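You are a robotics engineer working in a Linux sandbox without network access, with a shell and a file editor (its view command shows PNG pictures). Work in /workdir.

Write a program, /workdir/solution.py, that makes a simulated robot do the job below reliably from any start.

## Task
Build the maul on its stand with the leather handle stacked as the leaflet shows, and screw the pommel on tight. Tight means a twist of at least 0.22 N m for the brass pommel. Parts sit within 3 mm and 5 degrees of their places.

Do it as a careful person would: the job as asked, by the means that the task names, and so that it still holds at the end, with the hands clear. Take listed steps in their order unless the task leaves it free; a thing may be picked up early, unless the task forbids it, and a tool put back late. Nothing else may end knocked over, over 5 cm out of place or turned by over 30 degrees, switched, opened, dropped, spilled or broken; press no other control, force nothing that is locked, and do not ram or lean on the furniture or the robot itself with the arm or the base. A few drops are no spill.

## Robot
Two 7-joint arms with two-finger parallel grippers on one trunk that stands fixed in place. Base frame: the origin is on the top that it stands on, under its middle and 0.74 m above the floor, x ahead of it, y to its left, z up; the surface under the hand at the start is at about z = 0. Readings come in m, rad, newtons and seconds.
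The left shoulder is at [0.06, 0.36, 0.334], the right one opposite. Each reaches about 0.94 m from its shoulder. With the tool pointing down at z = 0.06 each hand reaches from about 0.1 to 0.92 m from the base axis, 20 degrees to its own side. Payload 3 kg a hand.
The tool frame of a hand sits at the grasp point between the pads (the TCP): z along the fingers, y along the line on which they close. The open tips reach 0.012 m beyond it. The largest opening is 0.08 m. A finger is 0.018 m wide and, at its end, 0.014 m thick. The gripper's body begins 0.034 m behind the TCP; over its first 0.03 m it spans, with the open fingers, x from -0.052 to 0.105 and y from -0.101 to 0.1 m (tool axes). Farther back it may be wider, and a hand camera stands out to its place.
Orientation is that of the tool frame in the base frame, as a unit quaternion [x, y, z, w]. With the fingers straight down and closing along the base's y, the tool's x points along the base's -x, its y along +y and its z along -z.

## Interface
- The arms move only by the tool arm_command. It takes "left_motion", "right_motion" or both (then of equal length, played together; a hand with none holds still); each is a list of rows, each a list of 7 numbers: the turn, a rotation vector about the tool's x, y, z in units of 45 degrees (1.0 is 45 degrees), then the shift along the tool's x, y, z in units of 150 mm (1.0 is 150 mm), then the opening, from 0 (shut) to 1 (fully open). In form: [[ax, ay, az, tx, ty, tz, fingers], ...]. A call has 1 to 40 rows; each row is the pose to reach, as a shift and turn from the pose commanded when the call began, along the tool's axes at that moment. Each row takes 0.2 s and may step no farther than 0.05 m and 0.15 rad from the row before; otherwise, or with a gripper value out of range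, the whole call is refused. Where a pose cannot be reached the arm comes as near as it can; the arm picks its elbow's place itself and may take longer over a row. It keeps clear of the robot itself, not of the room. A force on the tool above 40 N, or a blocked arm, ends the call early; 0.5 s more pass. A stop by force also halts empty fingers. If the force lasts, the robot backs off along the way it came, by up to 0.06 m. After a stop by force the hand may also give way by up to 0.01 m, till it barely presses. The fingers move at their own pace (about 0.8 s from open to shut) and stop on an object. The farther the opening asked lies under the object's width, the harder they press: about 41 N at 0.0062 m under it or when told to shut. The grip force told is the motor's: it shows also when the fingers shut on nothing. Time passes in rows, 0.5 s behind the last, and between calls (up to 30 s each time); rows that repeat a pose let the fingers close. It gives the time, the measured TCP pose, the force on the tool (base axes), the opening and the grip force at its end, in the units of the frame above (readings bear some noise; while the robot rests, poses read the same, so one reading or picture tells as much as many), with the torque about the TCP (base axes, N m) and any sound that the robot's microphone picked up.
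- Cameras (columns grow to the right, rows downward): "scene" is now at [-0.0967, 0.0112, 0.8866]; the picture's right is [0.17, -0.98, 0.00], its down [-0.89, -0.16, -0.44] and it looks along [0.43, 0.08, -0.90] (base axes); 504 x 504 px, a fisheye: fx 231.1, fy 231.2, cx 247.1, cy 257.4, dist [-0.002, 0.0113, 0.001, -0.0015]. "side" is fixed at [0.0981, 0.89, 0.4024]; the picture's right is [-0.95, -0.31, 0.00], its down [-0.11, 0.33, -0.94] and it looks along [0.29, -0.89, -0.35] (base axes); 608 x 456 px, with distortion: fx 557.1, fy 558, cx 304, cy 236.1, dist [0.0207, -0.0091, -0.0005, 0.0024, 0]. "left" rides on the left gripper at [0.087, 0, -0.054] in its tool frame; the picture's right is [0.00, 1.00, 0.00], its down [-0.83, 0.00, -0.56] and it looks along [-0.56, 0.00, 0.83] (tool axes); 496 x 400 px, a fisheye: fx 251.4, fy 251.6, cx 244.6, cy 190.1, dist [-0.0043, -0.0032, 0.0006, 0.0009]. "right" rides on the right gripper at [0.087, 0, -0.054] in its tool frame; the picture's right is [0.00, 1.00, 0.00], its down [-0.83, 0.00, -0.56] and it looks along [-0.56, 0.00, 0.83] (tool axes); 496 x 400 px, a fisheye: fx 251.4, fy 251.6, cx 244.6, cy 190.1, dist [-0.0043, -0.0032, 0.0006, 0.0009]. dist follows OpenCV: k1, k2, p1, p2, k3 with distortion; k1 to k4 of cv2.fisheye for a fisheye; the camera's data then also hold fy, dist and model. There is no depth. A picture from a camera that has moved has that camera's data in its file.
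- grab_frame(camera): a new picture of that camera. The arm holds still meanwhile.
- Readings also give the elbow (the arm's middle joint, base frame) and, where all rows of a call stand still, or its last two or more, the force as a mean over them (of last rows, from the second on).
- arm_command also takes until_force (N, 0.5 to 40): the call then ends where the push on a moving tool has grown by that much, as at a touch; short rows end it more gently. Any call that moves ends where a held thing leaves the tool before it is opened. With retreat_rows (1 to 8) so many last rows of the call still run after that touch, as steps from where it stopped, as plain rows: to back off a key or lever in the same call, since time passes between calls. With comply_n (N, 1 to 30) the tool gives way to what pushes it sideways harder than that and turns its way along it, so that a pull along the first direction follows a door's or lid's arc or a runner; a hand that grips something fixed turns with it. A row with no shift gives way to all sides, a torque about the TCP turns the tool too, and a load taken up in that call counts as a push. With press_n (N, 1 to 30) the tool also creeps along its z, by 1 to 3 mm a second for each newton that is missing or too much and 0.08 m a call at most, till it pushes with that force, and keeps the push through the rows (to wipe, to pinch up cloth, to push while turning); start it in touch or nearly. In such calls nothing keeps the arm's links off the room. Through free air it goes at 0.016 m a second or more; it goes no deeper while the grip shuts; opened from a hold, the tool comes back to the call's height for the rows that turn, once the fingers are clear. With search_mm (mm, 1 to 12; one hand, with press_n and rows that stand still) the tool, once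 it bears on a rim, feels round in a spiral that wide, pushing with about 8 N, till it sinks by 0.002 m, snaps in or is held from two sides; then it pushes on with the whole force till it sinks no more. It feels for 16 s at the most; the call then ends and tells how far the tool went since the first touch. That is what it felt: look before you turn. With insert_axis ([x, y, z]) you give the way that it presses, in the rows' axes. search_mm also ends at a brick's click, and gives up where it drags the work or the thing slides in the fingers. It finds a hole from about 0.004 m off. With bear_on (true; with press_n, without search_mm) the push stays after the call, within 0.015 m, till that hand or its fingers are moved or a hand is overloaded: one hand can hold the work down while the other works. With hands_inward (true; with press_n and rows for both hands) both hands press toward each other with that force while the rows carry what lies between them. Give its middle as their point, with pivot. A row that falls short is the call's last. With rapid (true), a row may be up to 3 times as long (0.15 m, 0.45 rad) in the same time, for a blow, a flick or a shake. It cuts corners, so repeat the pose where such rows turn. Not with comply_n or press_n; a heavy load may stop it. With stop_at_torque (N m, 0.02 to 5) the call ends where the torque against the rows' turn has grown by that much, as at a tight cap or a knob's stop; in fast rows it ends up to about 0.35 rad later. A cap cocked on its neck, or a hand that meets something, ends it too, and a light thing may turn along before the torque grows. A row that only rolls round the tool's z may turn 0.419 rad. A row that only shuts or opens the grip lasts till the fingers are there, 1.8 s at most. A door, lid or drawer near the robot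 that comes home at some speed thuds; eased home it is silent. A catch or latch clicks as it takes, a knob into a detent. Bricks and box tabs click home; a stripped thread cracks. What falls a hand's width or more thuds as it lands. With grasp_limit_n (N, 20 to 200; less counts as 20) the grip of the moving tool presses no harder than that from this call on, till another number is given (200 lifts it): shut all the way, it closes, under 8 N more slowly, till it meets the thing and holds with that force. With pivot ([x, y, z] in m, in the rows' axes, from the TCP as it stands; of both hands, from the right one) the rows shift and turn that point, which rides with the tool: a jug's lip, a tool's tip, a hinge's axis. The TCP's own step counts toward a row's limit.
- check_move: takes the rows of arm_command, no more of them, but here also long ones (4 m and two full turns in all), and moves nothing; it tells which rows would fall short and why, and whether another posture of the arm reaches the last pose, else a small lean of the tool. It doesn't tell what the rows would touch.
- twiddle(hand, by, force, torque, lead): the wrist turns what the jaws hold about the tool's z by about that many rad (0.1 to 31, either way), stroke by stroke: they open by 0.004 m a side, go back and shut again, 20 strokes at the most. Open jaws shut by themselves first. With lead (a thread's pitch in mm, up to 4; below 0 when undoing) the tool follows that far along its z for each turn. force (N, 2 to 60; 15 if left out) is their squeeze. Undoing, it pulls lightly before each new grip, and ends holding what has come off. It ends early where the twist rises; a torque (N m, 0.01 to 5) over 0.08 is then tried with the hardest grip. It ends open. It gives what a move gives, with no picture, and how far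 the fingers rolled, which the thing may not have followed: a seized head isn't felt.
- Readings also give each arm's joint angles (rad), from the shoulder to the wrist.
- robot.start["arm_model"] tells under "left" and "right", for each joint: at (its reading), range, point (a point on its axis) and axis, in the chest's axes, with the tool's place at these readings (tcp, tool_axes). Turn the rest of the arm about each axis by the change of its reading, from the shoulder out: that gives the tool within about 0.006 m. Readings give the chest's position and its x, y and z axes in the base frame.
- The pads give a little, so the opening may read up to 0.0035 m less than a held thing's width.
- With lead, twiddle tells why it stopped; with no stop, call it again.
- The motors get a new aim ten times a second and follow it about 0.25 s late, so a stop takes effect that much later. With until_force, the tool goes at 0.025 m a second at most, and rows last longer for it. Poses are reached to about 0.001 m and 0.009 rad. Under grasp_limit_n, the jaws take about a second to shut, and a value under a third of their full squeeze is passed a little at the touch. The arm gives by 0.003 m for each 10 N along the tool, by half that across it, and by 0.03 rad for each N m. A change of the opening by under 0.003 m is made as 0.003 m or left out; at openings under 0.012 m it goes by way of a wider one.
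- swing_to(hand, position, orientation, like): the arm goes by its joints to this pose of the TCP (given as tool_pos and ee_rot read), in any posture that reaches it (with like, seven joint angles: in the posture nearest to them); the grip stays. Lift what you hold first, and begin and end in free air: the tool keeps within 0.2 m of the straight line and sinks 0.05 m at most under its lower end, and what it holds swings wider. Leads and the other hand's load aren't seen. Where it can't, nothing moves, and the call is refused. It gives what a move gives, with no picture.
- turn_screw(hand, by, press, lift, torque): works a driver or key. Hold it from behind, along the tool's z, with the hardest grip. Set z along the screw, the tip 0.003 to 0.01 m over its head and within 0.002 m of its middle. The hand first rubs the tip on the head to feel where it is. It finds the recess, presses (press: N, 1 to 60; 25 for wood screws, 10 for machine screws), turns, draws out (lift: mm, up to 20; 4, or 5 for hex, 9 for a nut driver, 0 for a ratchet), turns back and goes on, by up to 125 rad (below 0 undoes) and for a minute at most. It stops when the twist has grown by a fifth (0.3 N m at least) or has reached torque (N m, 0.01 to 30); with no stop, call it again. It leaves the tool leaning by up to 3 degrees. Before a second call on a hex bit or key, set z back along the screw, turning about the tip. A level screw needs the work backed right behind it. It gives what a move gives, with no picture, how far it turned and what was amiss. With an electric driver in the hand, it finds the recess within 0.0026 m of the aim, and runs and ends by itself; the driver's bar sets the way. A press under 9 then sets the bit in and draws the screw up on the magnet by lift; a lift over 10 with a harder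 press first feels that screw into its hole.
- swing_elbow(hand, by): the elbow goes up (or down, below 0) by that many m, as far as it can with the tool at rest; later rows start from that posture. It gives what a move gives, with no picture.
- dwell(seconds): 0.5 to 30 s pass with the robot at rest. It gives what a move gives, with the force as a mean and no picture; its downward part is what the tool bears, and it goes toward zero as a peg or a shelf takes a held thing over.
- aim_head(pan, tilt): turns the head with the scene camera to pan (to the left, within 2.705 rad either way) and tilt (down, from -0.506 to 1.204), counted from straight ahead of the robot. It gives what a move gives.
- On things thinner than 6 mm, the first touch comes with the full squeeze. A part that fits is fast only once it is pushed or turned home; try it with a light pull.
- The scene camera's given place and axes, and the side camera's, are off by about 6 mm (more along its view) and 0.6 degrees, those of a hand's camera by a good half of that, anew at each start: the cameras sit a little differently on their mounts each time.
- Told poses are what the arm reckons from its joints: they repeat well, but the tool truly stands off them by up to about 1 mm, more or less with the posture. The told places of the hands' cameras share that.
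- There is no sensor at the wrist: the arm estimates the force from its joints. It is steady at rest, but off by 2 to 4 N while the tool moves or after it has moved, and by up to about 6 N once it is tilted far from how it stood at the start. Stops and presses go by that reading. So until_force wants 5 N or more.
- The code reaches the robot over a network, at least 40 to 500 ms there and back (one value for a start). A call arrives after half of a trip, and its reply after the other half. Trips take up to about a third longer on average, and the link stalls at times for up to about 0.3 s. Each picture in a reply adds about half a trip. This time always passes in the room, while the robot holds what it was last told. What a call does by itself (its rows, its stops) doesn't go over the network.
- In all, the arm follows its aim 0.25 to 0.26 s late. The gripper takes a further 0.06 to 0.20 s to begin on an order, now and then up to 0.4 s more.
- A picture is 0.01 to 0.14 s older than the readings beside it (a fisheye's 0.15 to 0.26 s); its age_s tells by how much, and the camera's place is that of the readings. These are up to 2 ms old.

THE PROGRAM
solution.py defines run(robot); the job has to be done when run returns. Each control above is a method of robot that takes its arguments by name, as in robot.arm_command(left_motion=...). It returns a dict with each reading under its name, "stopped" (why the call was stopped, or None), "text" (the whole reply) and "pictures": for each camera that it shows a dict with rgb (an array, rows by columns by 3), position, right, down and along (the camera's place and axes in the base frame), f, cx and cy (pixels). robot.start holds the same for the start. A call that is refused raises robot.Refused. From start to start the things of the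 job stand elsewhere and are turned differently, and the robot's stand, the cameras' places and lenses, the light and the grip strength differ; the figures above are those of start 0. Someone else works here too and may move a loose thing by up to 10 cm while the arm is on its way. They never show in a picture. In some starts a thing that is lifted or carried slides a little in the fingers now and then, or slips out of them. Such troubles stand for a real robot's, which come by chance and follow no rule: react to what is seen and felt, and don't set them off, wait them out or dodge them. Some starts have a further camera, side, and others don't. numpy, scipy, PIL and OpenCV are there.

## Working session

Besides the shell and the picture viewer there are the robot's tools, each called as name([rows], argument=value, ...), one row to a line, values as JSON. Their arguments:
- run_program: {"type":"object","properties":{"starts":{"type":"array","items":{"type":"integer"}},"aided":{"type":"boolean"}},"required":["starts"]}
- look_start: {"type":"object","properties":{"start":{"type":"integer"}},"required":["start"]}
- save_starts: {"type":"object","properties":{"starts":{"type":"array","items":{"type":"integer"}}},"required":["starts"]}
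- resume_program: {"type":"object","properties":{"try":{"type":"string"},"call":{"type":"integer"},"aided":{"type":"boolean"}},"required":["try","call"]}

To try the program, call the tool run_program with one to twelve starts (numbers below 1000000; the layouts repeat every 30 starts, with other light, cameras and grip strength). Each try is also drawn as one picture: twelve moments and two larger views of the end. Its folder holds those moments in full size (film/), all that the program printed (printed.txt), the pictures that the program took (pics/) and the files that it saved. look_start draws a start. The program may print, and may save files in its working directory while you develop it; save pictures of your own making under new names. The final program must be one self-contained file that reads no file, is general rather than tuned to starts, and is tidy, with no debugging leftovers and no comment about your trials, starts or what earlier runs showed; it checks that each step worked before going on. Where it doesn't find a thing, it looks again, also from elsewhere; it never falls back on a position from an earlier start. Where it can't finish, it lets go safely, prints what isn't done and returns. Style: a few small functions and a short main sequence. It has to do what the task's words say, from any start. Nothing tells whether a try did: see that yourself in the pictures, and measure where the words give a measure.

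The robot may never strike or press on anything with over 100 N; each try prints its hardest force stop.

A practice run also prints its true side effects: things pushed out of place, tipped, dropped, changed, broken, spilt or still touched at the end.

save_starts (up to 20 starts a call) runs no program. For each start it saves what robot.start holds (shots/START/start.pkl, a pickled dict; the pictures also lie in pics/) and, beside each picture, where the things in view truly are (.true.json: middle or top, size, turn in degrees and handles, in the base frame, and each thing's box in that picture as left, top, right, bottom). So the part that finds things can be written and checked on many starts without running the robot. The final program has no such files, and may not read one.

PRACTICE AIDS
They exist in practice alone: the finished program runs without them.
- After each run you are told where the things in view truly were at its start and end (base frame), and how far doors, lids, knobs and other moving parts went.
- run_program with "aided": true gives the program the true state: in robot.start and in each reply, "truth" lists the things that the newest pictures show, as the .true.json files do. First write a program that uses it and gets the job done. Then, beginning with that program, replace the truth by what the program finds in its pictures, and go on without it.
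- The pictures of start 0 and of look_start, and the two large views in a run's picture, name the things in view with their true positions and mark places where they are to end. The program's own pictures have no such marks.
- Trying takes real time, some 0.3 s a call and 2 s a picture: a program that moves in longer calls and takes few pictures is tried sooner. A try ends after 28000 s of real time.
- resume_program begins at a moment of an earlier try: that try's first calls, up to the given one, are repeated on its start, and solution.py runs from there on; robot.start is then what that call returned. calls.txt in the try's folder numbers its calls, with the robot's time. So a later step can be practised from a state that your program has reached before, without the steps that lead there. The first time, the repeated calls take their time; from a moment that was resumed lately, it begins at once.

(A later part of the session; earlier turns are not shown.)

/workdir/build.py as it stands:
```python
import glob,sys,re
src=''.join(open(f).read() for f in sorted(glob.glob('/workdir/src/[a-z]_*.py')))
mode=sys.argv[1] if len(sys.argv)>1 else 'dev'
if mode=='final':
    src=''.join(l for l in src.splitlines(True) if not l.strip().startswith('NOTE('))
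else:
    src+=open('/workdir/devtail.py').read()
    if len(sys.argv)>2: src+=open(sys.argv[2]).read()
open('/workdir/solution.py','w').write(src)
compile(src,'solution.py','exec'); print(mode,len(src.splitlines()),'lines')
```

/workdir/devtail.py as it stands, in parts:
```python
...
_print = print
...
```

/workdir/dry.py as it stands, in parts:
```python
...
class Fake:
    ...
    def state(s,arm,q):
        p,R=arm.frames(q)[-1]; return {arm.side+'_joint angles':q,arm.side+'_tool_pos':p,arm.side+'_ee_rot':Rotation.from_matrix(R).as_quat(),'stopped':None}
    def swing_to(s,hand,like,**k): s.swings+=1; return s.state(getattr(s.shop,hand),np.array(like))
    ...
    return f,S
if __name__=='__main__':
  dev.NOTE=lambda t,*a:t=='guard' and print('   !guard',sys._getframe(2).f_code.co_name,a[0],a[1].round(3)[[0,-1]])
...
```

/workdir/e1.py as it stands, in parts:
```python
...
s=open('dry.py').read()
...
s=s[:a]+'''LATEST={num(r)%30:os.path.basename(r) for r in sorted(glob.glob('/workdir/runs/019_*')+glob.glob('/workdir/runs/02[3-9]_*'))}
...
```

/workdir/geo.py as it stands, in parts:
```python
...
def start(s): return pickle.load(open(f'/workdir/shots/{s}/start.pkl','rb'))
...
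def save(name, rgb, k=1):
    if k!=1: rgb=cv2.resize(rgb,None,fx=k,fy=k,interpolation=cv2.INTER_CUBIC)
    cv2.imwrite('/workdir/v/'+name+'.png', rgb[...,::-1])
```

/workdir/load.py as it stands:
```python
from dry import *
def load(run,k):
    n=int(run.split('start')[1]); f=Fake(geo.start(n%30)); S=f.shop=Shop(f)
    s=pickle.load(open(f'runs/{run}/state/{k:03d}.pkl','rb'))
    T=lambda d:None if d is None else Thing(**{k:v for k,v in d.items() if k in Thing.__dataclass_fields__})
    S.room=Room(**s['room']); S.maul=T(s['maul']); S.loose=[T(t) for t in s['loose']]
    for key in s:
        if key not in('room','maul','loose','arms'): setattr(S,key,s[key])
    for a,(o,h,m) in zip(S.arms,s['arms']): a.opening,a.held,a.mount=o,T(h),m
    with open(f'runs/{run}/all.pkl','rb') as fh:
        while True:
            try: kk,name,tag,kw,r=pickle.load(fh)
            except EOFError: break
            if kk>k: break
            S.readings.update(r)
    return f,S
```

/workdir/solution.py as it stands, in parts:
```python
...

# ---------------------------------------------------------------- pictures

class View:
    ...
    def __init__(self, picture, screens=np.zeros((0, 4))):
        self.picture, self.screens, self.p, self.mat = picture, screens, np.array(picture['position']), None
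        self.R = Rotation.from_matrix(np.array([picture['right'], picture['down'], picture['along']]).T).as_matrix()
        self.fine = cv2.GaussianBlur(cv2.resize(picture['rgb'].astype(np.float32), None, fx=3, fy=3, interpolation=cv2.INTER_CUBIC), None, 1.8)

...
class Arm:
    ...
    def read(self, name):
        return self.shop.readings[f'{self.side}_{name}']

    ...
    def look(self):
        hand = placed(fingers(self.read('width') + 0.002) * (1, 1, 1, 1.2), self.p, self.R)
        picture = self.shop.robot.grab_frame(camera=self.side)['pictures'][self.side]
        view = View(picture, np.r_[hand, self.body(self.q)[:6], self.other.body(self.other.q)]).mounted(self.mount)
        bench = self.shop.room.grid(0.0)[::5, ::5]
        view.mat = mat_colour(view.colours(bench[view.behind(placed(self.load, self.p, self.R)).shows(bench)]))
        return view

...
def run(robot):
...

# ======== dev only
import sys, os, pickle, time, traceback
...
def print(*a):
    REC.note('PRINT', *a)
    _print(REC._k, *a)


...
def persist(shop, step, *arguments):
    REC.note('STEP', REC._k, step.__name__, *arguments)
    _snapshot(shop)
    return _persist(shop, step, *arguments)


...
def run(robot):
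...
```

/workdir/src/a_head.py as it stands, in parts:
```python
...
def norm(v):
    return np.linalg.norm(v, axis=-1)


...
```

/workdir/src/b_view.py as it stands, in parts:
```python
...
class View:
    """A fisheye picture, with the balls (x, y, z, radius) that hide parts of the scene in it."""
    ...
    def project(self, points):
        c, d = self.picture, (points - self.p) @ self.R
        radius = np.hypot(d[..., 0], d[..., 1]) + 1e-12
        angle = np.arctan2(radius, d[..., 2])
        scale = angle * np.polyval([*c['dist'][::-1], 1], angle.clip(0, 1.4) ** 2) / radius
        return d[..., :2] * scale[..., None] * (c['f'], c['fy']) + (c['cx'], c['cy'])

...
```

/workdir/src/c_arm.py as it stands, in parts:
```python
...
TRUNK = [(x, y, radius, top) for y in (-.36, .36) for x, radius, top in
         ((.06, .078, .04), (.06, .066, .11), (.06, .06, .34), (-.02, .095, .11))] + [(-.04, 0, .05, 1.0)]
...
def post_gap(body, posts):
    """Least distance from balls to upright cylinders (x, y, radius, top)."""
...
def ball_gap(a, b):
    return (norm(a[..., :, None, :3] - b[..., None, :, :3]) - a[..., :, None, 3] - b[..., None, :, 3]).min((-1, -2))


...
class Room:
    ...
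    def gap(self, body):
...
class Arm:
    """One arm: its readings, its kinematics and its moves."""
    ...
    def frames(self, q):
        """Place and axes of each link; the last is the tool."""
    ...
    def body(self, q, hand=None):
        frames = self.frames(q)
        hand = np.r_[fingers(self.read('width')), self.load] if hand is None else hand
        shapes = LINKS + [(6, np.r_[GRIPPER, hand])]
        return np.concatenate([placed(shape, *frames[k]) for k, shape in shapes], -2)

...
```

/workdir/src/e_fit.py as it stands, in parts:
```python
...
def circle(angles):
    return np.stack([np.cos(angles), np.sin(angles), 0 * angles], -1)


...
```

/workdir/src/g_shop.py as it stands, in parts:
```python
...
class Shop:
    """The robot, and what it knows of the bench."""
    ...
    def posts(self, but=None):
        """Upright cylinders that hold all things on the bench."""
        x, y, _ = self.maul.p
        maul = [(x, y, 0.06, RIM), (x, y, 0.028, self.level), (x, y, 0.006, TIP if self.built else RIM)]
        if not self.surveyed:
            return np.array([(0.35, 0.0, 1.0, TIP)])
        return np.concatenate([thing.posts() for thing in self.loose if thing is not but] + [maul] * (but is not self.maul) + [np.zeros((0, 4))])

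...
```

```bash
cd /workdir && ls runs/026_start46 runs/026_start46/pics | head -30; cat dev.py; grep -n REFUSED -B2 -A3 runs/026_start47/log.txt runs/026_start54/log.txt runs/025_start59/log.txt runs/023_start19/log.txt | cut -c1-260
```

```text
runs/026_start46:
all.pkl
calls.txt
crops
film
film.png
log.txt
pics
printed.txt
rec
solution.py
state

runs/026_start46/pics:
000_left.json
000_left.png
000_right.json
000_right.png
000_scene.json
000_scene.png
000_side.json
000_side.png
003_left.json
003_left.png
006_left.json
006_left.png
008_left.json
008_left.png
012_right.json
012_right.png
import glob,time,sys,os,pickle,json
def NOTE(*a): pass
for _f in sorted(glob.glob('/workdir/src/[a-z]_*.py')): exec(compile(open(_f).read(),_f,'exec'))
import geo
np.set_printoptions(precision=4,suppress=True,linewidth=200)
runs/026_start47/log.txt-35-STEP 31 build_on rod
runs/026_start47/log.txt-36-32 t=73.0 real 121 swing_to left swing<take_up<approach<pick<fetch<build_on<persist<persist [0.3943, 0.4764, 0.1745] w 0.08 F [-2.7, -1.0, 2.5] q [-0.911, -0.126, 0.944, 2.712, -0.932, 1.056, -0.079]   
runs/026_start47/log.txt:37:33 swing_to swing<take_up<approach<pick<fetch<build_on<persist<persist REFUSED it found no way there; nothing moved
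runs/026_start47/log.txt-38-PRINT it found no way there; nothing moved
runs/026_start47/log.txt:39:33 swing_to swing<take_up<approach<pick<fetch<build_on<persist<persist REFUSED it found no way there; nothing moved
runs/026_start47/log.txt-40-PRINT it found no way there; nothing moved
runs/026_start47/log.txt-41-PRINT the left arm cannot get there; trying again
runs/026_start47/log.txt-42-33 t=75.1 real 122 arm_command left move<raise_hands<let_go<persist<persist [0.3944, 0.4758, 0.2849] w 0.08 F [-3.4, 0.6, 0.4] q    
--
runs/026_start47/log.txt-56-47 PIC right look<look_at<survey<persist<persist
runs/026_start47/log.txt-57-48 t=108.8 real 186 swing_to right swing<take_up<approach<pick<fetch<build_on<persist<persist [0.4295, -0.3245, 0.4245] w 0.08 F [-1.0, 1.6, 0.8] q [-0.168, -0.403, 0.213, 2.197, 0.086, 1.639, 0.007]   
runs/026_start47/log.txt:58:49 swing_to swing<take_up<approach<pick<fetch<build_on<persist<persist REFUSED it found no way there; nothing moved
runs/026_start47/log.txt-59-PRINT it found no way there; nothing moved
runs/026_start47/log.txt-60-49 t=113.2 real 189 swing_to left swing<take_up<approach<pick<fetch<build_on<persist<persist [0.5746, 0.4334, 0.3002] w 0.08 F [0.4, -2.7, 0.3] q [0.461, -0.232, -0.627, 2.52, 1.258, 0.407, -2.117]   
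runs/026_start47/log.txt-61-50 t=115.1 real 189 swing_to left swing<take_up<approach<pick<fetch<build_on<persist<persist [0.4134, 0.5015, 0.0618] w 0.08 F [-1.3, -0.6, 0.5] q [0.665, 0.422, -0.663, 2.639, 1.733, 0.017, -2.763]   
--
runs/026_start54/log.txt-63-57 t=119.7 real 187 arm_command right move<lift_out<pick<fetch<build_on<persist<persist [0.1619, 0.0779, 0.0455] w 0.0095 F [0.2, -1.1, -1.7] q    
runs/026_start54/log.txt-64-58 t=121.3 real 189 arm_command right move<lift_out<pick<fetch<build_on<persist<persist [0.1616, 0.0777, 0.1059] w 0.0095 F [0.4, -0.1, -2.3] q    
runs/026_start54/log.txt:65:59 swing_to swing<take_up<set_down<fetch<build_on<persist<persist REFUSED it found no way there; nothing moved
runs/026_start54/log.txt-66-PRINT it found no way there; nothing moved
runs/026_start54/log.txt-67-59 t=128.2 real 193 swing_to right swing<take_up<set_down<fetch<build_on<persist<persist [0.1694, 0.0404, 0.1301] w 0.0095 F [1.1, -1.5, -1.0] q [0.618, 0.771, 0.452, 1.852, 0.337, 1.817, 0.487]   
runs/026_start54/log.txt-68-60 t=129.5 real 195 arm_command right move<reach<set_down<fetch<build_on<persist<persist [0.1699, 0.0396, 0.0893] w 0.0095 F [1.4, -0.8, -0.9] q    
--
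runs/025_start59/log.txt-92-75 t=132.4 real 187 arm_command left move<lift_out<pick<fetch<build_on<persist<persist [0.4423, 0.3895, 0.0513] w 0.0414 F [2.6, 2.4, -3.9] q    
runs/025_start59/log.txt-93-76 t=134.0 real 188 arm_command left move<lift_out<pick<fetch<build_on<persist<persist [0.4422, 0.3891, 0.1115] w 0.0414 F [0.6, 2.5, -3.1] q    
runs/025_start59/log.txt:94:77 swing_to swing<take_up<present<put_on<build_on<persist<persist REFUSED it found no way there; nothing moved
runs/025_start59/log.txt-95-PRINT it found no way there; nothing moved
runs/025_start59/log.txt-96-77 t=136.7 real 191 swing_to left swing<take_up<present<put_on<build_on<persist<persist [0.5965, 0.5023, 0.2873] w 0.0414 F [2.5, 0.7, -4.7] q [-0.328, 0.052, 0.291, 2.264, 1.918, -0.218, 0.689]   
runs/025_start59/log.txt-97-78 t=138.0 real 192 swing_to left swing<take_up<present<put_on<build_on<persist<persist [0.6582, 0.3657, 0.3983] w 0.0414 F [1.5, 1.7, -1.1] q [-0.255, -0.108, 0.354, 2.248, 1.639, 0.099, 0.576]   
--
runs/023_start19/log.txt-28-26 t=55.2 real 89 swing_to left swing<take_up<look_at<calibrate<prepare<persist<persist [0.3588, -0.2084, 0.1342] w 0.0799 F [-1.6, 0.3, 0.3] q [0.836, 0.55, 0.271, 1.854, -0.202, 0.766, -0.354]   
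runs/023_start19/log.txt-29-27 PIC left look<look_at<calibrate<prepare<persist<persist
runs/023_start19/log.txt:30:28 swing_to swing<take_up<look_at<calibrate<prepare<persist<persist REFUSED it found no way there; nothing moved
runs/023_start19/log.txt-31-PRINT it found no way there; nothing moved
runs/023_start19/log.txt-32-28 t=58.2 real 91 swing_to left swing<take_up<look_at<calibrate<prepare<persist<persist [0.4191, -0.2134, 0.1154] w 0.0799 F [-0.4, 1.3, 2.3] q [1.045, 0.927, -0.185, 1.192, 0.443, 1.47, 0.497]   
runs/023_start19/log.txt-33-29 PIC left look<look_at<calibrate<prepare<persist<persist
```

```bash
cd /workdir && cat > replay.py <<'E'
"""replay.py RUN [upto]: runs the run's own solution.py on its recorded replies; prints refused calls"""
import sys,pickle,numpy as np,os
sys.path.insert(0,'/workdir')
np.set_printoptions(precision=3,suppress=True,linewidth=200)
class Stop(BaseException): pass
class Replay:
    class Refused(Exception): pass
    def __init__(s,run,upto=10**6):
        s.run=run; s.upto=upto; s.start=pickle.load(open('/workdir/shots/%s/start.pkl'%run.split('start')[1],'rb')); s.calls=[]; s.k=0; s.refused=[]; s.last=dict(s.start)
        with open(f'/workdir/runs/{run}/all.pkl','rb') as fh:
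            while True:
                try: s.calls.append(pickle.load(fh))
                except EOFError: break
    def __getattr__(s,name):
        def f(**kw):
            if s.k>=min(len(s.calls),s.upto): raise Stop
            k,n,tag,kw0,r=s.calls[s.k]
            if n!=name or name=='swing_to' and abs(np.subtract(kw['like'],kw0['like'])).max()>1e-4:
                if name!='swing_to' or len(s.refused)>30: print('diverged',k,name,n); raise Stop
                q=np.array(s.last[kw['hand']+'_joint angles']); s.refused.append((k,kw,q)); print('refused',k,kw['hand'],q,'->',np.array(kw['like']),np.array(s.last[kw['hand']+'_tool_pos']),np.array(kw['position'])); raise s.Refused('no way')
            s.k+=1; s.last.update(r)
            if name=='grab_frame':
                d=pickle.load(open(f'/workdir/runs/{s.run}/rec/%03d.pkl'%k,'rb')); r={**r,'pictures':{d['side']:d['pic']}}
            return r
        return f
def replay(run,upto=10**6,patch=None):
    src=open(f'/workdir/runs/{run}/solution.py').read().split('# ======== dev only')[0]
    g={'NOTE':lambda *a:None,'__name__':'sol'}; sys.modules['sol']=type(sys)('sol'); exec(compile(src,'sol','exec'),g); patch and patch(g); r=Replay(run,upto)
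    try: g['run'](r)
    except Stop: pass
    return r,g
if __name__=='__main__':
    r,g=replay(sys.argv[1],int(sys.argv[2]) if len(sys.argv)>2 else 10**6); pickle.dump(r.refused,open('/tmp/refused_%s.pkl'%sys.argv[1],'wb'))
E
(python replay.py 026_start46 50; python replay.py 026_start54 60 )& (python replay.py 026_start47 50; python replay.py 025_start59 78); wait
```

```text
refused 35 left [ 0.59   0.469 -0.799  2.618 -0.499  0.684 -0.365] -> [ 1.337  0.821 -1.435  2.995 -0.752 -0.035 -0.846] [0.357 0.537 0.046] [0.335 0.533 0.089]
no way
refused 35 left [ 0.59   0.469 -0.799  2.618 -0.499  0.684 -0.365] -> [ 1.325 -0.183 -1.686  2.89  -1.719  0.905 -0.359] [0.357 0.537 0.046] [0.335 0.533 0.089]
no way
refused 48 left [ 0.614  0.36  -0.607  2.353  1.408 -0.065 -2.541] -> [-0.542 -0.541  0.     2.18   0.229  1.459 -0.3  ] [0.599 0.476 0.166] [0.421 0.525 0.506]
no way
refused 48 left [ 0.614  0.36  -0.607  2.353  1.408 -0.065 -2.541] -> [ 0.155 -0.367 -0.405  2.243  0.441  0.86  -0.493] [0.599 0.476 0.166] [0.576 0.454 0.466]
no way
refused 49 left [ 0.314  0.113 -0.323  2.447  1.15  -0.079 -2.075] -> [ 0.106  0.055 -0.211  2.358  0.69   0.542 -1.233] [0.603 0.463 0.226] [0.606 0.398 0.231]
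no way
refused 49 left [ 0.314  0.113 -0.323  2.447  1.15  -0.079 -2.075] -> [-0.147 -0.003 -0.044  2.011  0.41   1.205 -0.823] [0.603 0.463 0.226] [0.606 0.4   0.362]
no way
the left arm cannot get there; trying again
the left arm cannot get there; trying again
the left arm cannot get there; trying again
refused 33 left [-0.911 -0.126  0.944  2.712 -0.932  1.056 -0.079] -> [-1.508 -0.037  1.383  2.971 -1.502  0.821 -0.237] [0.394 0.476 0.174] [0.305 0.492 0.087]
no way
refused 33 left [-0.911 -0.126  0.944  2.712 -0.932  1.056 -0.079] -> [-1.759  0.323  1.558  2.971 -1.639  1.162 -0.237] [0.394 0.476 0.174] [0.305 0.492 0.087]
no way
the left arm cannot get there; trying again
refused 49 left [-0.161 -0.4    0.206  2.196  0.086  1.639  0.007] -> [-1.725  0.547  1.486  2.971 -1.726  1.391 -0.237] [0.43  0.323 0.424] [0.305 0.492 0.084]
no way
refused 59 right [ 0.23   0.532  1.126  2.372 -0.834  0.942 -3.243] -> [0.555 0.792 0.437 1.827 0.718 1.587 0.615] [0.162 0.078 0.106] [0.2  0.13 0.13]
no way
refused 77 left [-0.281  0.307  0.436  2.37   2.449 -0.456  0.953] -> [-0.148  0.015  0.01   2.569  1.393  0.504  0.697] [0.442 0.389 0.112] [0.534 0.403 0.175]
no way
```

```bash
cd /workdir && cat > /tmp/probe_tail.py <<'E'


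def run(robot):
    import time
    t0 = time.time()
    class S: pass
    s = S(); s.readings = dict(robot.start)
    import pickle
    s.readings['arm_model'] = pickle.load(open('/workdir/shots/46/start.pkl', 'rb'))['arm_model']
    arm = Arm(s, 'left')
    def go(q, label):
        p, R = arm.frames(np.array(q))[-1]
        try:
            r = robot.swing_to(hand='left', position=p.tolist(), like=list(map(float, q)), orientation=Rotation.from_matrix(R).as_quat().tolist())
            s.readings.update(r); _print(label, 'ok', r['time'], arm.q, np.round(q, 2), arm.read('width'), r['stopped']); return True
        except robot.Refused as e:
            _print(label, 'REFUSED', e); return False
    q0 = arm.q.copy(); _print(q0)
    g = np.array([0.106, 0.055, -0.211, 2.358, 0.69, 0.542, -1.233])
    for k in (1, 0.8, 0.6, 0.4, 0.2):
        if go(q0 + k * (g - q0), 'k%.1f' % k): break
    go(q0, 'back')
    for j in (4, 5, 6):
        q = q0.copy(); q[j] = g[j]
        if go(q, 'joint%d' % j): go(q0, 'back')
    for k in np.linspace(0.2, 1, 5):
        go(q0 + k * (g - q0), 'step%.1f' % k)
    go(q0, 'back')
    go(g, 'again')
E
python build.py dev /tmp/probe_tail.py
```

```text
dev 1375 lines
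```

resume_program(try="026_start46", call=48, aided=true)

```text
start 46: the program ran to its end; ended at 132 s after 17 calls; force stops 0; side effects: none; picture: runs/028_start46/film.png
truly, at the start (base frame, m): maul stand middle [0.341, 0.091, 0.013], turned -82.0 degrees; maul rod middle [0.325, 0.711, -0.015], turned 163.0 degrees; maul head middle [0.407, 0.359, 0.044], turned 73.0 degrees; brass bolster middle [0.399, 0.504, 0.015], turned -85.0 degrees; black leather disc middle [0.091, -0.139, 0.006], turned -20.0 degrees; turquoise leather spacer middle [0.258, 0.421, 0.02], turned -90.0 degrees; tan leather disc middle [0.401, -0.162, 0.015], turned 21.0 degrees; natural leather disc middle [0.41, 0.282, 0.015], turned 147.0 degrees; red leather spacer middle [0.26, -0.13, 0.02], turned -90.0 degrees; tan leather disc middle [0.206, 0.497, 0.011], turned -76.0 degrees; red leather spacer middle [0.33, -0.34, 0.02], turned -90.0 degrees; natural leather disc middle [0.301, -0.388, 0.012], turned 101.0 degrees; tan leather disc middle [0.117, -0.222, 0.006], turned 30.0 degrees; turquoise leather spacer middle [0.33, -0.27, 0.02], turned -90.0 degrees; black leather disc middle [0.258, 0.351, 0.015], turned -90.0 degrees; steel washer middle [0.26, -0.2, 0.019], turned -90.0 degrees
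truly, at the end (base frame, m): maul stand middle [0.341, 0.091, 0.013], turned -82.0 degrees; maul rod middle [0.623, 0.418, 0.014], turned -81.0 degrees; maul head middle [0.393, 0.307, 0.044], turned 74.0 degrees; brass bolster middle [0.399, 0.504, 0.015], turned -85.0 degrees; black leather disc middle [0.091, -0.139, 0.006], turned -20.0 degrees; turquoise leather spacer middle [0.258, 0.421, 0.02], turned -90.0 degrees; tan leather disc middle [0.401, -0.162, 0.015], turned 21.0 degrees; natural leather disc middle [0.411, 0.269, 0.015], turned 165.0 degrees; red leather spacer middle [0.26, -0.13, 0.02], turned -90.0 degrees; tan leather disc middle [0.206, 0.497, 0.011], turned -76.0 degrees; red leather spacer middle [0.33, -0.34, 0.02], turned -90.0 degrees; natural leather disc middle [0.301, -0.388, 0.012], turned 101.0 degrees; tan leather disc middle [0.117, -0.222, 0.006], turned 30.0 degrees; turquoise leather spacer middle [0.33, -0.27, 0.02], turned -90.0 degrees; black leather disc middle [0.258, 0.351, 0.015], turned -90.0 degrees; steel washer middle [0.26, -0.2, 0.019], turned -90.0 degrees
[ 0.307  0.113 -0.314  2.442  1.175 -0.077 -2.105]
k1.0 REFUSED it found no way there; nothing moved
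k0.8 REFUSED it found no way there; nothing moved
k0.6 ok 109.8 [ 0.187  0.077 -0.251  2.393  0.881  0.295 -1.581] [ 0.19  0.08 -0.25  2.39  0.88  0.29 -1.58] 0.0503 None
back ok 111.3 [ 0.262  0.112 -0.269  2.442  1.18  -0.082 -2.112] [ 0.31  0.11 -0.31  2.44  1.18 -0.08 -2.1 ] 0.0503 None
joint4 ok 112.8 [ 0.386  0.122 -0.384  2.431  0.759 -0.068 -2.161] [ 0.31  0.11 -0.31  2.44  0.69 -0.08 -2.1 ] 0.0503 None
back ok 114.2 [ 0.215  0.113 -0.218  2.44   1.182 -0.089 -2.115] [ 0.31  0.11 -0.31  2.44  1.18 -0.08 -2.1 ] 0.0503 None
joint5 ok 116.3 [ 0.182  0.106 -0.185  2.447  1.159  0.524 -2.098] [ 0.31  0.11 -0.31  2.44  1.18  0.54 -2.1 ] 0.0 stopped (left hand): the held thing left the tool; the commanded pose is now the measured one
back ok 118.0 [ 0.182  0.108 -0.188  2.443  1.164 -0.084 -2.105] [ 0.31  0.11 -0.31  2.44  1.18 -0.08 -2.1 ] 0.0 None
joint6 ok 120.0 [ 0.304  0.115 -0.311  2.435  1.21  -0.075 -1.265] [ 0.31  0.11 -0.31  2.44  1.18 -0.08 -1.23] 0.0 None
back ok 122.0 [ 0.25   0.112 -0.257  2.443  1.166 -0.086 -2.101] [ 0.31  0.11 -0.31  2.44  1.18 -0.08 -2.1 ] 0.0 None
step0.2 ok 123.1 [ 0.272  0.101 -0.302  2.429  1.054  0.047 -1.904] [ 0.27  0.1  -0.29  2.43  1.08  0.05 -1.93] 0.0 None
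step0.4 ok 124.2 [ 0.274  0.093 -0.321  2.409  0.974  0.171 -1.745] [ 0.23  0.09 -0.27  2.41  0.98  0.17 -1.76] 0.0 None
step0.6 ok 125.3 [ 0.276  0.08  -0.339  2.393  0.895  0.293 -1.587] [ 0.19  0.08 -0.25  2.39  0.88  0.29 -1.58] 0.0 None
step0.8 ok 126.5 [ 0.274  0.07  -0.358  2.375  0.808  0.419 -1.422] [ 0.15  0.07 -0.23  2.37  0.79  0.42 -1.41] 0.0 None
step1.0 ok 127.6 [ 0.269  0.059 -0.375  2.356  0.705  0.55  -1.244] [ 0.11  0.06 -0.21  2.36  0.69  0.54 -1.23] 0.0 None
back ok 129.7 [ 0.251  0.108 -0.265  2.457  1.084 -0.082 -2.025] [ 0.31  0.11 -0.31  2.44  1.18 -0.08 -2.1 ] 0.0 None
again ok 131.7 [ 0.25   0.059 -0.358  2.354  0.707  0.552 -1.244] [ 0.11  0.06 -0.21  2.36  0.69  0.54 -1.23] 0.0 None
```

```bash
cd /workdir && ls runs/026_start46/film runs/028_start46/film; python - <<'E'
from load import *
from PIL import Image
f,S=load('026_start46',31)
a=S.left
for q in ([0.892, 0.684, -0.641, 2.71, 1.897, -0.37, -3.128],[0.773, 0.602, -0.583, 2.424, 1.906, -0.459, -3.049],[0.614, 0.36, -0.607, 2.353, 1.408, -0.065, -2.541],[0.314,0.113,-0.323,2.447,1.15,-0.079,-2.075]):
    p,R=a.frames(np.array(q))[-1]; print(p,R.T.round(2).tolist())
print(S.room)
ims=[np.array(Image.open(f)) for f in sorted(glob.glob('runs/026_start46/pics/*_left.png'))[-2:]]
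Image.fromarray(np.hstack([cv2.resize(i,None,fx=1.5,fy=1.5,interpolation=cv2.INTER_CUBIC) for i in ims])).save('v/m.png')
E
```

```text
runs/026_start46/film:
00_0s.png
01_5s.png
02_35s.png
03_40s.png
04_47s.png
05_76s.png
06_82s.png
07_93s.png
08_99s.png
09_105s.png
10_117s.png
11_118s.png

runs/028_start46/film:
00_0s.png
01_10s.png
02_35s.png
03_47s.png
04_52s.png
05_82s.png
06_87s.png
07_99s.png
08_104s.png
09_118s.png
10_124s.png
11_132s.png
[0.3344 0.5331 0.0897] [[-0.0, 0.71, 0.71], [1.0, -0.0, 0.0], [0.0, 0.71, -0.71]]
[0.4704 0.4945 0.1163] [[-0.26, 0.76, 0.59], [0.94, 0.06, 0.33], [0.22, 0.65, -0.73]]
[0.5988 0.4762 0.1657] [[-0.36, 0.93, 0.03], [0.79, 0.29, 0.53], [0.49, 0.22, -0.85]]
[0.6025 0.4626 0.2266] [[-0.53, 0.8, -0.27], [0.62, 0.59, 0.52], [0.58, 0.11, -0.81]]
Room(far=np.float64(0.74), right=np.float64(-0.5379999999999996), left=np.float64(0.6580000000000015), leaflet=array([0.4811, 0.0814, 0.    ]), leaflet_yaw=np.float64(0.03490658503988659))
```

View /workdir/v/m.png

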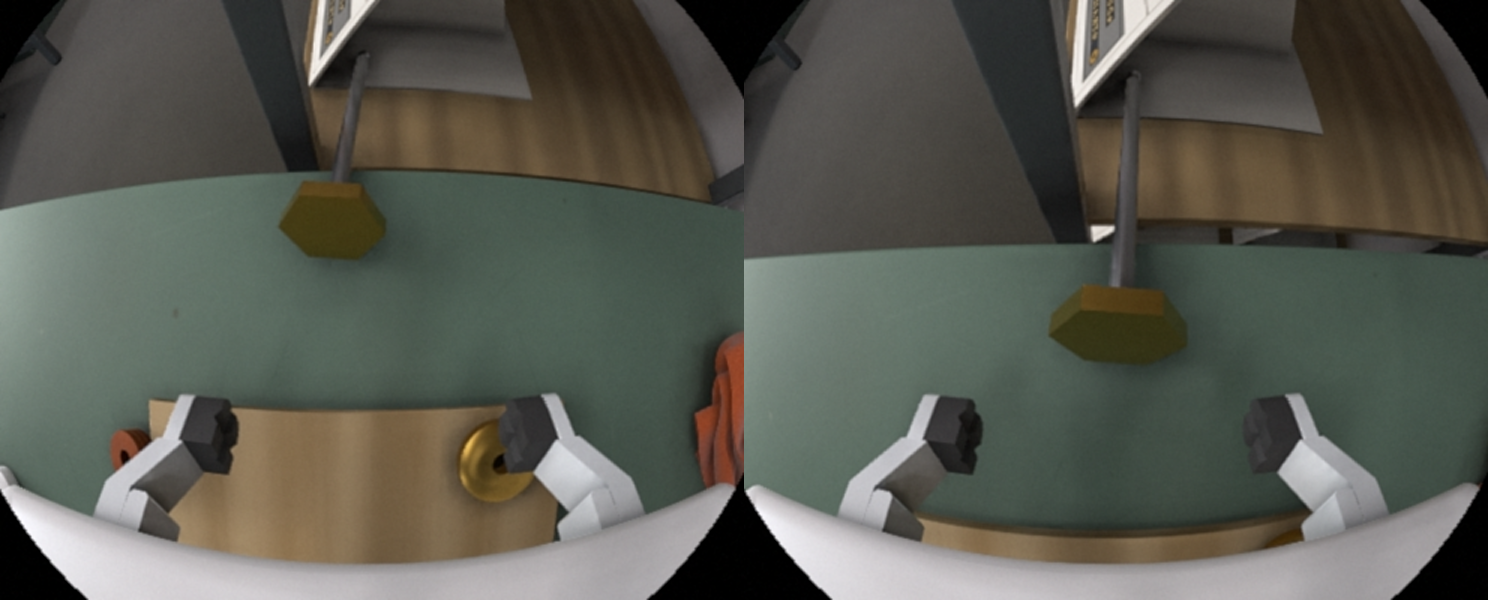

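```bash
cd /workdir && python - <<'E'
from load import *
from replay import Replay
f,S=load('026_start46',31)
a=S.left; rod=[t for t in S.loose if t.kind=='rod'][0]; head=[t for t in S.loose if t.kind=='head'][0]
for k,n,tag,kw,r in Replay('026_start46').calls[31:48]:
    if n=='grab_frame': continue
    q=np.array(r['left_joint angles']); b=a.body(q); g=np.array([post_gap(x[None],head.posts()) for x in b]); print(k,q.round(2),g.min().round(3),g.argmin(),b[g.argmin()].round(3),'self',ball_gap(b[:6],b[11:]).round(3),post_gap(b[6:],TRUNK).round(3))
print()
for run,n in (('026_start46',46),('026_start47',47),('026_start54',54),('025_start59',59)):
    st=sorted(glob.glob(f'runs/{run}/state/*.pkl')); 
    for k,kw,q0 in pickle.load(open(f'/tmp/refused_{run}.pkl','rb')):
        kk=max(int(s[-7:-4]) for s in st if int(s[-7:-4])<k); f,S=load(run,kk); a=getattr(S,kw['hand'])
        b=a.body(np.linspace(q0,kw['like'],30)); 
        print(n,k,'room %.3f floor %.3f trunk %.3f self %.3f posts %.3f'%(S.room.gap(b[:,3:]).min(),(b[...,2]-b[...,3]).min(),post_gap(b[:,6:],TRUNK).min(),ball_gap(b[:,:6],b[:,11:]).min(),post_gap(b[:,6:],S.posts()).min()),'ends: trunk',post_gap(b[[0,-1],6:],TRUNK).round(3),'self',ball_gap(b[[0,-1],:6],b[[0,-1],11:]).round(3))
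E
grep -h "stopped\|leant" runs/011_*/log.txt | cut -c1-250 | head
```

```text
32 [ 0.12  0.01  0.06  2.42 -0.22  1.14 -0.26] 0.109 42 [0.431 0.282 0.182 0.007] self 0.21 0.225
33 [ 0.46  0.2  -0.64  2.55 -0.37  0.92 -0.37] 0.045 26 [0.384 0.398 0.141 0.02 ] self 0.2 0.218
34 [ 0.59  0.47 -0.8   2.62 -0.5   0.68 -0.36] 0.04 21 [0.347 0.441 0.09  0.033] self 0.184 0.187
35 [ 0.64  0.37 -0.83  2.51 -0.04  0.47 -1.15] 0.058 26 [0.423 0.44  0.133 0.02 ] self 0.188 0.222
36 [ 0.89  0.68 -0.64  2.71  1.9  -0.37 -3.13] 0.054 15 [0.333 0.325 0.174 0.055] self 0.089 0.096
38 [ 1.2   1.18 -0.86  2.72  2.03  0.15 -3.07] 0.04 15 [0.309 0.376 0.143 0.055] self 0.083 0.07
40 [ 1.17  1.26 -0.88  2.69  2.09  0.26 -3.14] 0.036 15 [0.315 0.394 0.138 0.055] self 0.093 0.076
41 [ 1.13  1.39 -0.85  2.64  2.17  0.33 -3.18] 0.029 15 [0.318 0.414 0.117 0.055] self 0.114 0.078
42 [ 1.13  1.38 -0.85  2.64  2.16  0.33 -3.18] 0.029 15 [0.319 0.414 0.118 0.055] self 0.114 0.079
43 [ 1.19  1.07 -0.79  2.73  1.96  0.08 -2.98] 0.042 15 [0.303 0.348 0.14  0.055] self 0.081 0.064
44 [ 0.97  0.62 -0.78  2.81  1.79 -0.3  -3.1 ] 0.083 15 [0.313 0.347 0.2   0.055] self 0.054 0.073
45 [ 0.9   0.5  -0.44  2.68  2.23 -0.57 -3.34] 0.049 34 [0.401 0.409 0.144 0.02 ] self 0.108 0.092
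46 [ 0.77  0.6  -0.58  2.42  1.91 -0.46 -3.05] 0.055 21 [0.384 0.441 0.146 0.033] self 0.14 0.187
47 [ 0.61  0.36 -0.61  2.35  1.41 -0.06 -2.54] 0.113 26 [0.506 0.44  0.164 0.02 ] self 0.148 0.2
48 [ 0.31  0.11 -0.32  2.45  1.15 -0.08 -2.08] 0.154 26 [0.52  0.407 0.224 0.02 ] self 0.139 0.188

46 35 room 0.092 floor 0.023 trunk 0.104 self 0.043 posts 0.019 ends: trunk [0.187 0.104] self [0.184 0.043]
46 35 room 0.086 floor 0.027 trunk 0.137 self 0.075 posts 0.025 ends: trunk [0.187 0.137] self [0.184 0.075]
46 48 room 0.034 floor 0.129 trunk 0.156 self 0.148 posts 0.113 ends: trunk [0.2   0.156] self [0.148 0.21 ]
46 48 room 0.052 floor 0.129 trunk 0.200 self 0.148 posts 0.113 ends: trunk [0.2  0.24] self [0.148 0.196]
46 49 room 0.049 floor 0.190 trunk 0.188 self 0.139 posts 0.154 ends: trunk [0.188 0.232] self [0.139 0.17 ]
46 49 room 0.030 floor 0.190 trunk 0.188 self 0.139 posts 0.154 ends: trunk [0.188 0.249] self [0.139 0.215]
47 33 room 0.087 floor 0.074 trunk 0.090 self 0.051 posts 0.027 ends: trunk [0.197 0.09 ] self [0.147 0.051]
47 33 room 0.087 floor 0.074 trunk 0.090 self 0.049 posts 0.027 ends: trunk [0.197 0.09 ] self [0.147 0.049]
47 49 room 0.075 floor 0.070 trunk 0.089 self 0.050 posts 0.023 ends: trunk [0.172 0.089] self [0.215 0.05 ]
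54 59 room 0.086 floor 0.038 trunk 0.049 self 0.159 posts 0.039 ends: trunk [0.049 0.155] self [0.159 0.263]
59 77 room 0.029 floor 0.094 trunk 0.156 self 0.114 posts 0.075 ends: trunk [0.225 0.156] self [0.168 0.114]
37 t=45.9 real 33 swing_to left swing<take_up<pregrasp [0.2919, 0.533, 0.0766] w 0.0802 F [-0.2, -1.2, -1.8]  the left wrist leant on something, up to 25 N | stops so far: 1 | stopped (left hand): the arm was blocked; the commanded pose is now the me
39 t=48.5 real 36 swing_to left swing<take_up<pregrasp [0.2882, 0.5428, 0.0898] w 0.0802 F [0.1, -1.0, -3.8]  the left wrist leant on something, up to 38 N | stops so far: 2, the hardest at 40 N | stopped (left hand): the force on the tool passed its
40 t=50.7 real 37 swing_to left swing<take_up<pregrasp [0.4315, 0.5213, 0.2343] w 0.0802 F [0.3, -1.1, -2.5]  the left wrist leant on something, up to 15 N | stops so far: 2, the hardest at 40 N
36 t=45.1 real 35 swing_to left swing<take_up<look_at<rodview [0.3407, 0.6056, 0.2146] w 0.0799 F [-1.3, -2.8, 1.4]  stops so far: 1, the hardest at 40 N | stopped (left hand): the force on the tool passed its limit at 40 N (the readings are from aft
38 t=46.4 real 36 swing_to left swing<take_up<pregrasp [0.3424, 0.604, 0.2133] w 0.0799 F [0.7, 0.6, 0.3]  stops so far: 2, the hardest at 40 N | stopped (left hand): the force on the tool passed its limit at 40 N (the readings are from after the sto
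34 t=37.6 real 29 swing_to left swing<take_up<look_at<rodview [0.3584, 0.5634, 0.2285] w 0.08 F [2.0, -0.8, -1.0]  stops so far: 1, the hardest at 40 N | stopped (left hand): the force on the tool passed its limit at 40 N (the readings are from after
36 t=38.8 real 30 swing_to left swing<take_up<look_at<rodview [0.3664, 0.5688, 0.2166] w 0.08 F [1.8, 0.9, 0.1]  stops so far: 2, the hardest at 40 N | stopped (left hand): the force on the tool passed its limit at 40 N (the readings are from after t
38 t=40.0 real 32 swing_to left swing<take_up<pregrasp [0.3749, 0.5661, 0.2157] w 0.08 F [0.3, -0.2, 0.1]  stops so far: 3, the hardest at 56 N | stopped (left hand): the force on the tool passed its limit at 56 N (the readings are from after the sto
39 t=41.0 real 33 swing_to left swing<take_up<pregrasp [0.387, 0.5577, 0.2111] w 0.08 F [2.0, -7.7, 1.3]  stops so far: 4, the hardest at 89 N | stopped (left hand): the force on the tool passed its limit at 89 N (the readings are from after the stop
40 t=42.4 real 33 swing_to left swing<take_up<pregrasp [0.3883, 0.558, 0.2116] w 0.08 F [-0.1, -0.2, -0.1]  stops so far: 5, the hardest at 89 N | stopped (left hand): the force on the tool passed its limit at 40 N (the readings are from after the st
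```

```bash
cd /workdir && python - <<'E'
from load import *
from replay import Replay
from PIL import Image
f,S=load('026_start46',31); a=S.left
rp=Replay('026_start46'); v=View(rp.start['pictures']['scene'])
out=[]
for fn,k in (('07_93s',42),('08_99s',45),('06_82s',35)):
    im=np.array(Image.open(f'runs/026_start46/film/{fn}.png').convert('RGB')); print(im.shape, v.picture['rgb'].shape)
    s=im.shape[0]/v.picture['rgb'].shape[0]; ox=(im.shape[1]-s*v.picture['rgb'].shape[1])/2
    Z=3/s; im=cv2.resize(im,None,fx=Z,fy=Z,interpolation=cv2.INTER_CUBIC); raw=im.copy()
    q=np.array(rp.calls[k-1][4]['left_joint angles']); b=a.body(q)
    for i,x in enumerate(b[:20]):
        u=(v.project(x[:3])*s+(ox,0))*Z; r=x[3]/norm(x[:3]-v.p)*v.picture['f']*3
        cv2.circle(im,tuple(u.astype(int).tolist()),int(r),(255,0,255) if 11<=i<15 else (0,255,255),1,cv2.LINE_AA)
    c=((v.project(np.array([0.3,0.35,0.2]))*s+(ox,0))*Z).astype(int); sl=np.s_[c[1]-200:c[1]+200,c[0]-230:c[0]+230]
    out.append(np.vstack([raw[sl],im[sl]]))
Image.fromarray(np.hstack(out)).save('v/m.png')
E
```

```text
(400, 640, 3) (504, 504, 3)
(400, 640, 3) (504, 504, 3)
(400, 640, 3) (504, 504, 3)
```

View /workdir/v/m.png

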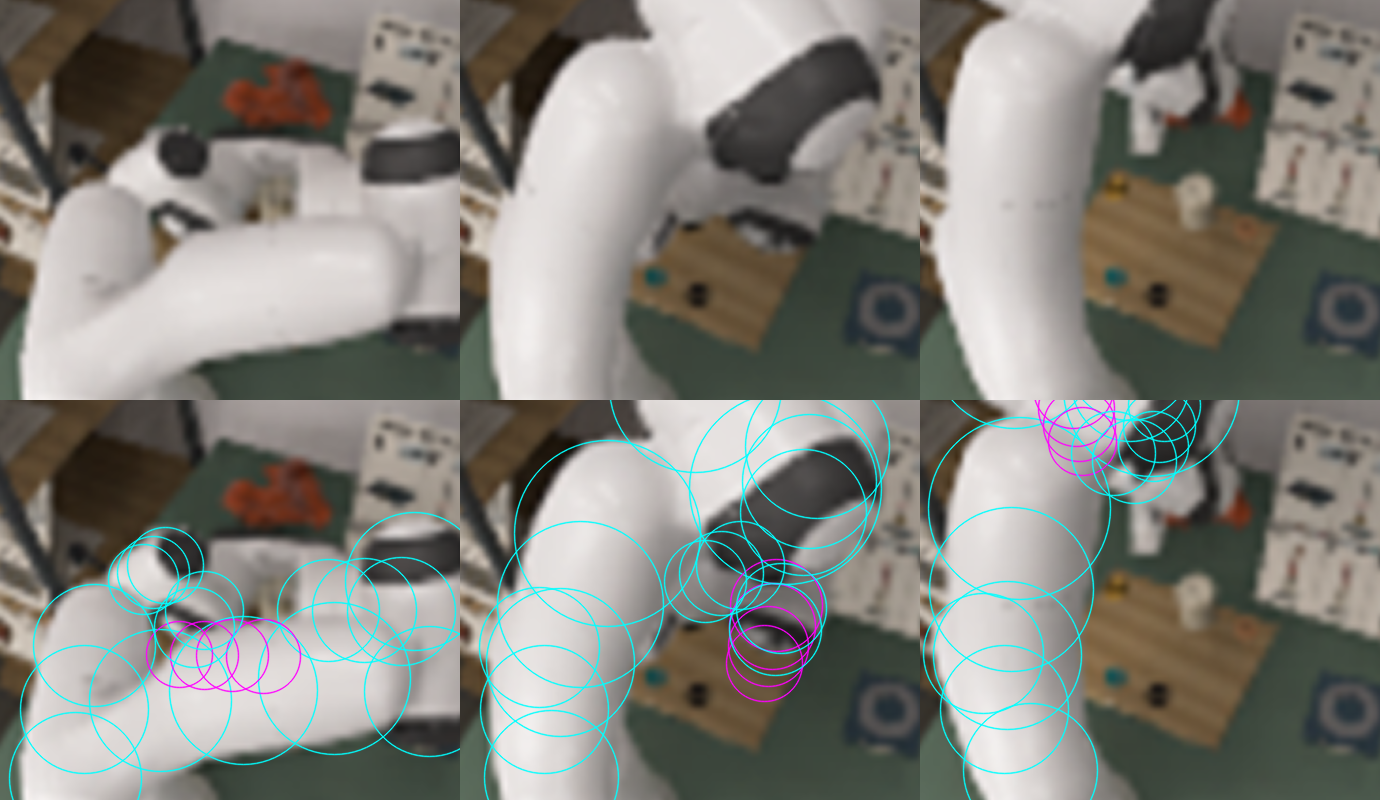

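```bash
cd /workdir && python - <<'E'
from load import *
from PIL import Image
out=[]
for n in (0,5):
    st=geo.start(n); f=Fake(st); S=Shop(f); v=View(st['pictures']['scene']); Z=1.6
    im=cv2.resize(st['pictures']['scene']['rgb'],None,fx=Z,fy=Z,interpolation=cv2.INTER_CUBIC)
    for a in S.arms:
        b=a.body(a.q)
        for i,x in enumerate(b[:20]):
            u=v.project(x[:3])*Z; r=x[3]/norm(x[:3]-v.p)*v.picture['f']*Z
            cv2.circle(im,tuple(u.astype(int).tolist()),int(r),(255,0,255) if 11<=i<15 else (0,200,255),1,cv2.LINE_AA)
    out.append(im[80:620])
Image.fromarray(np.hstack(out)).save('v/m.png')
E
```

```text
(no output)
```

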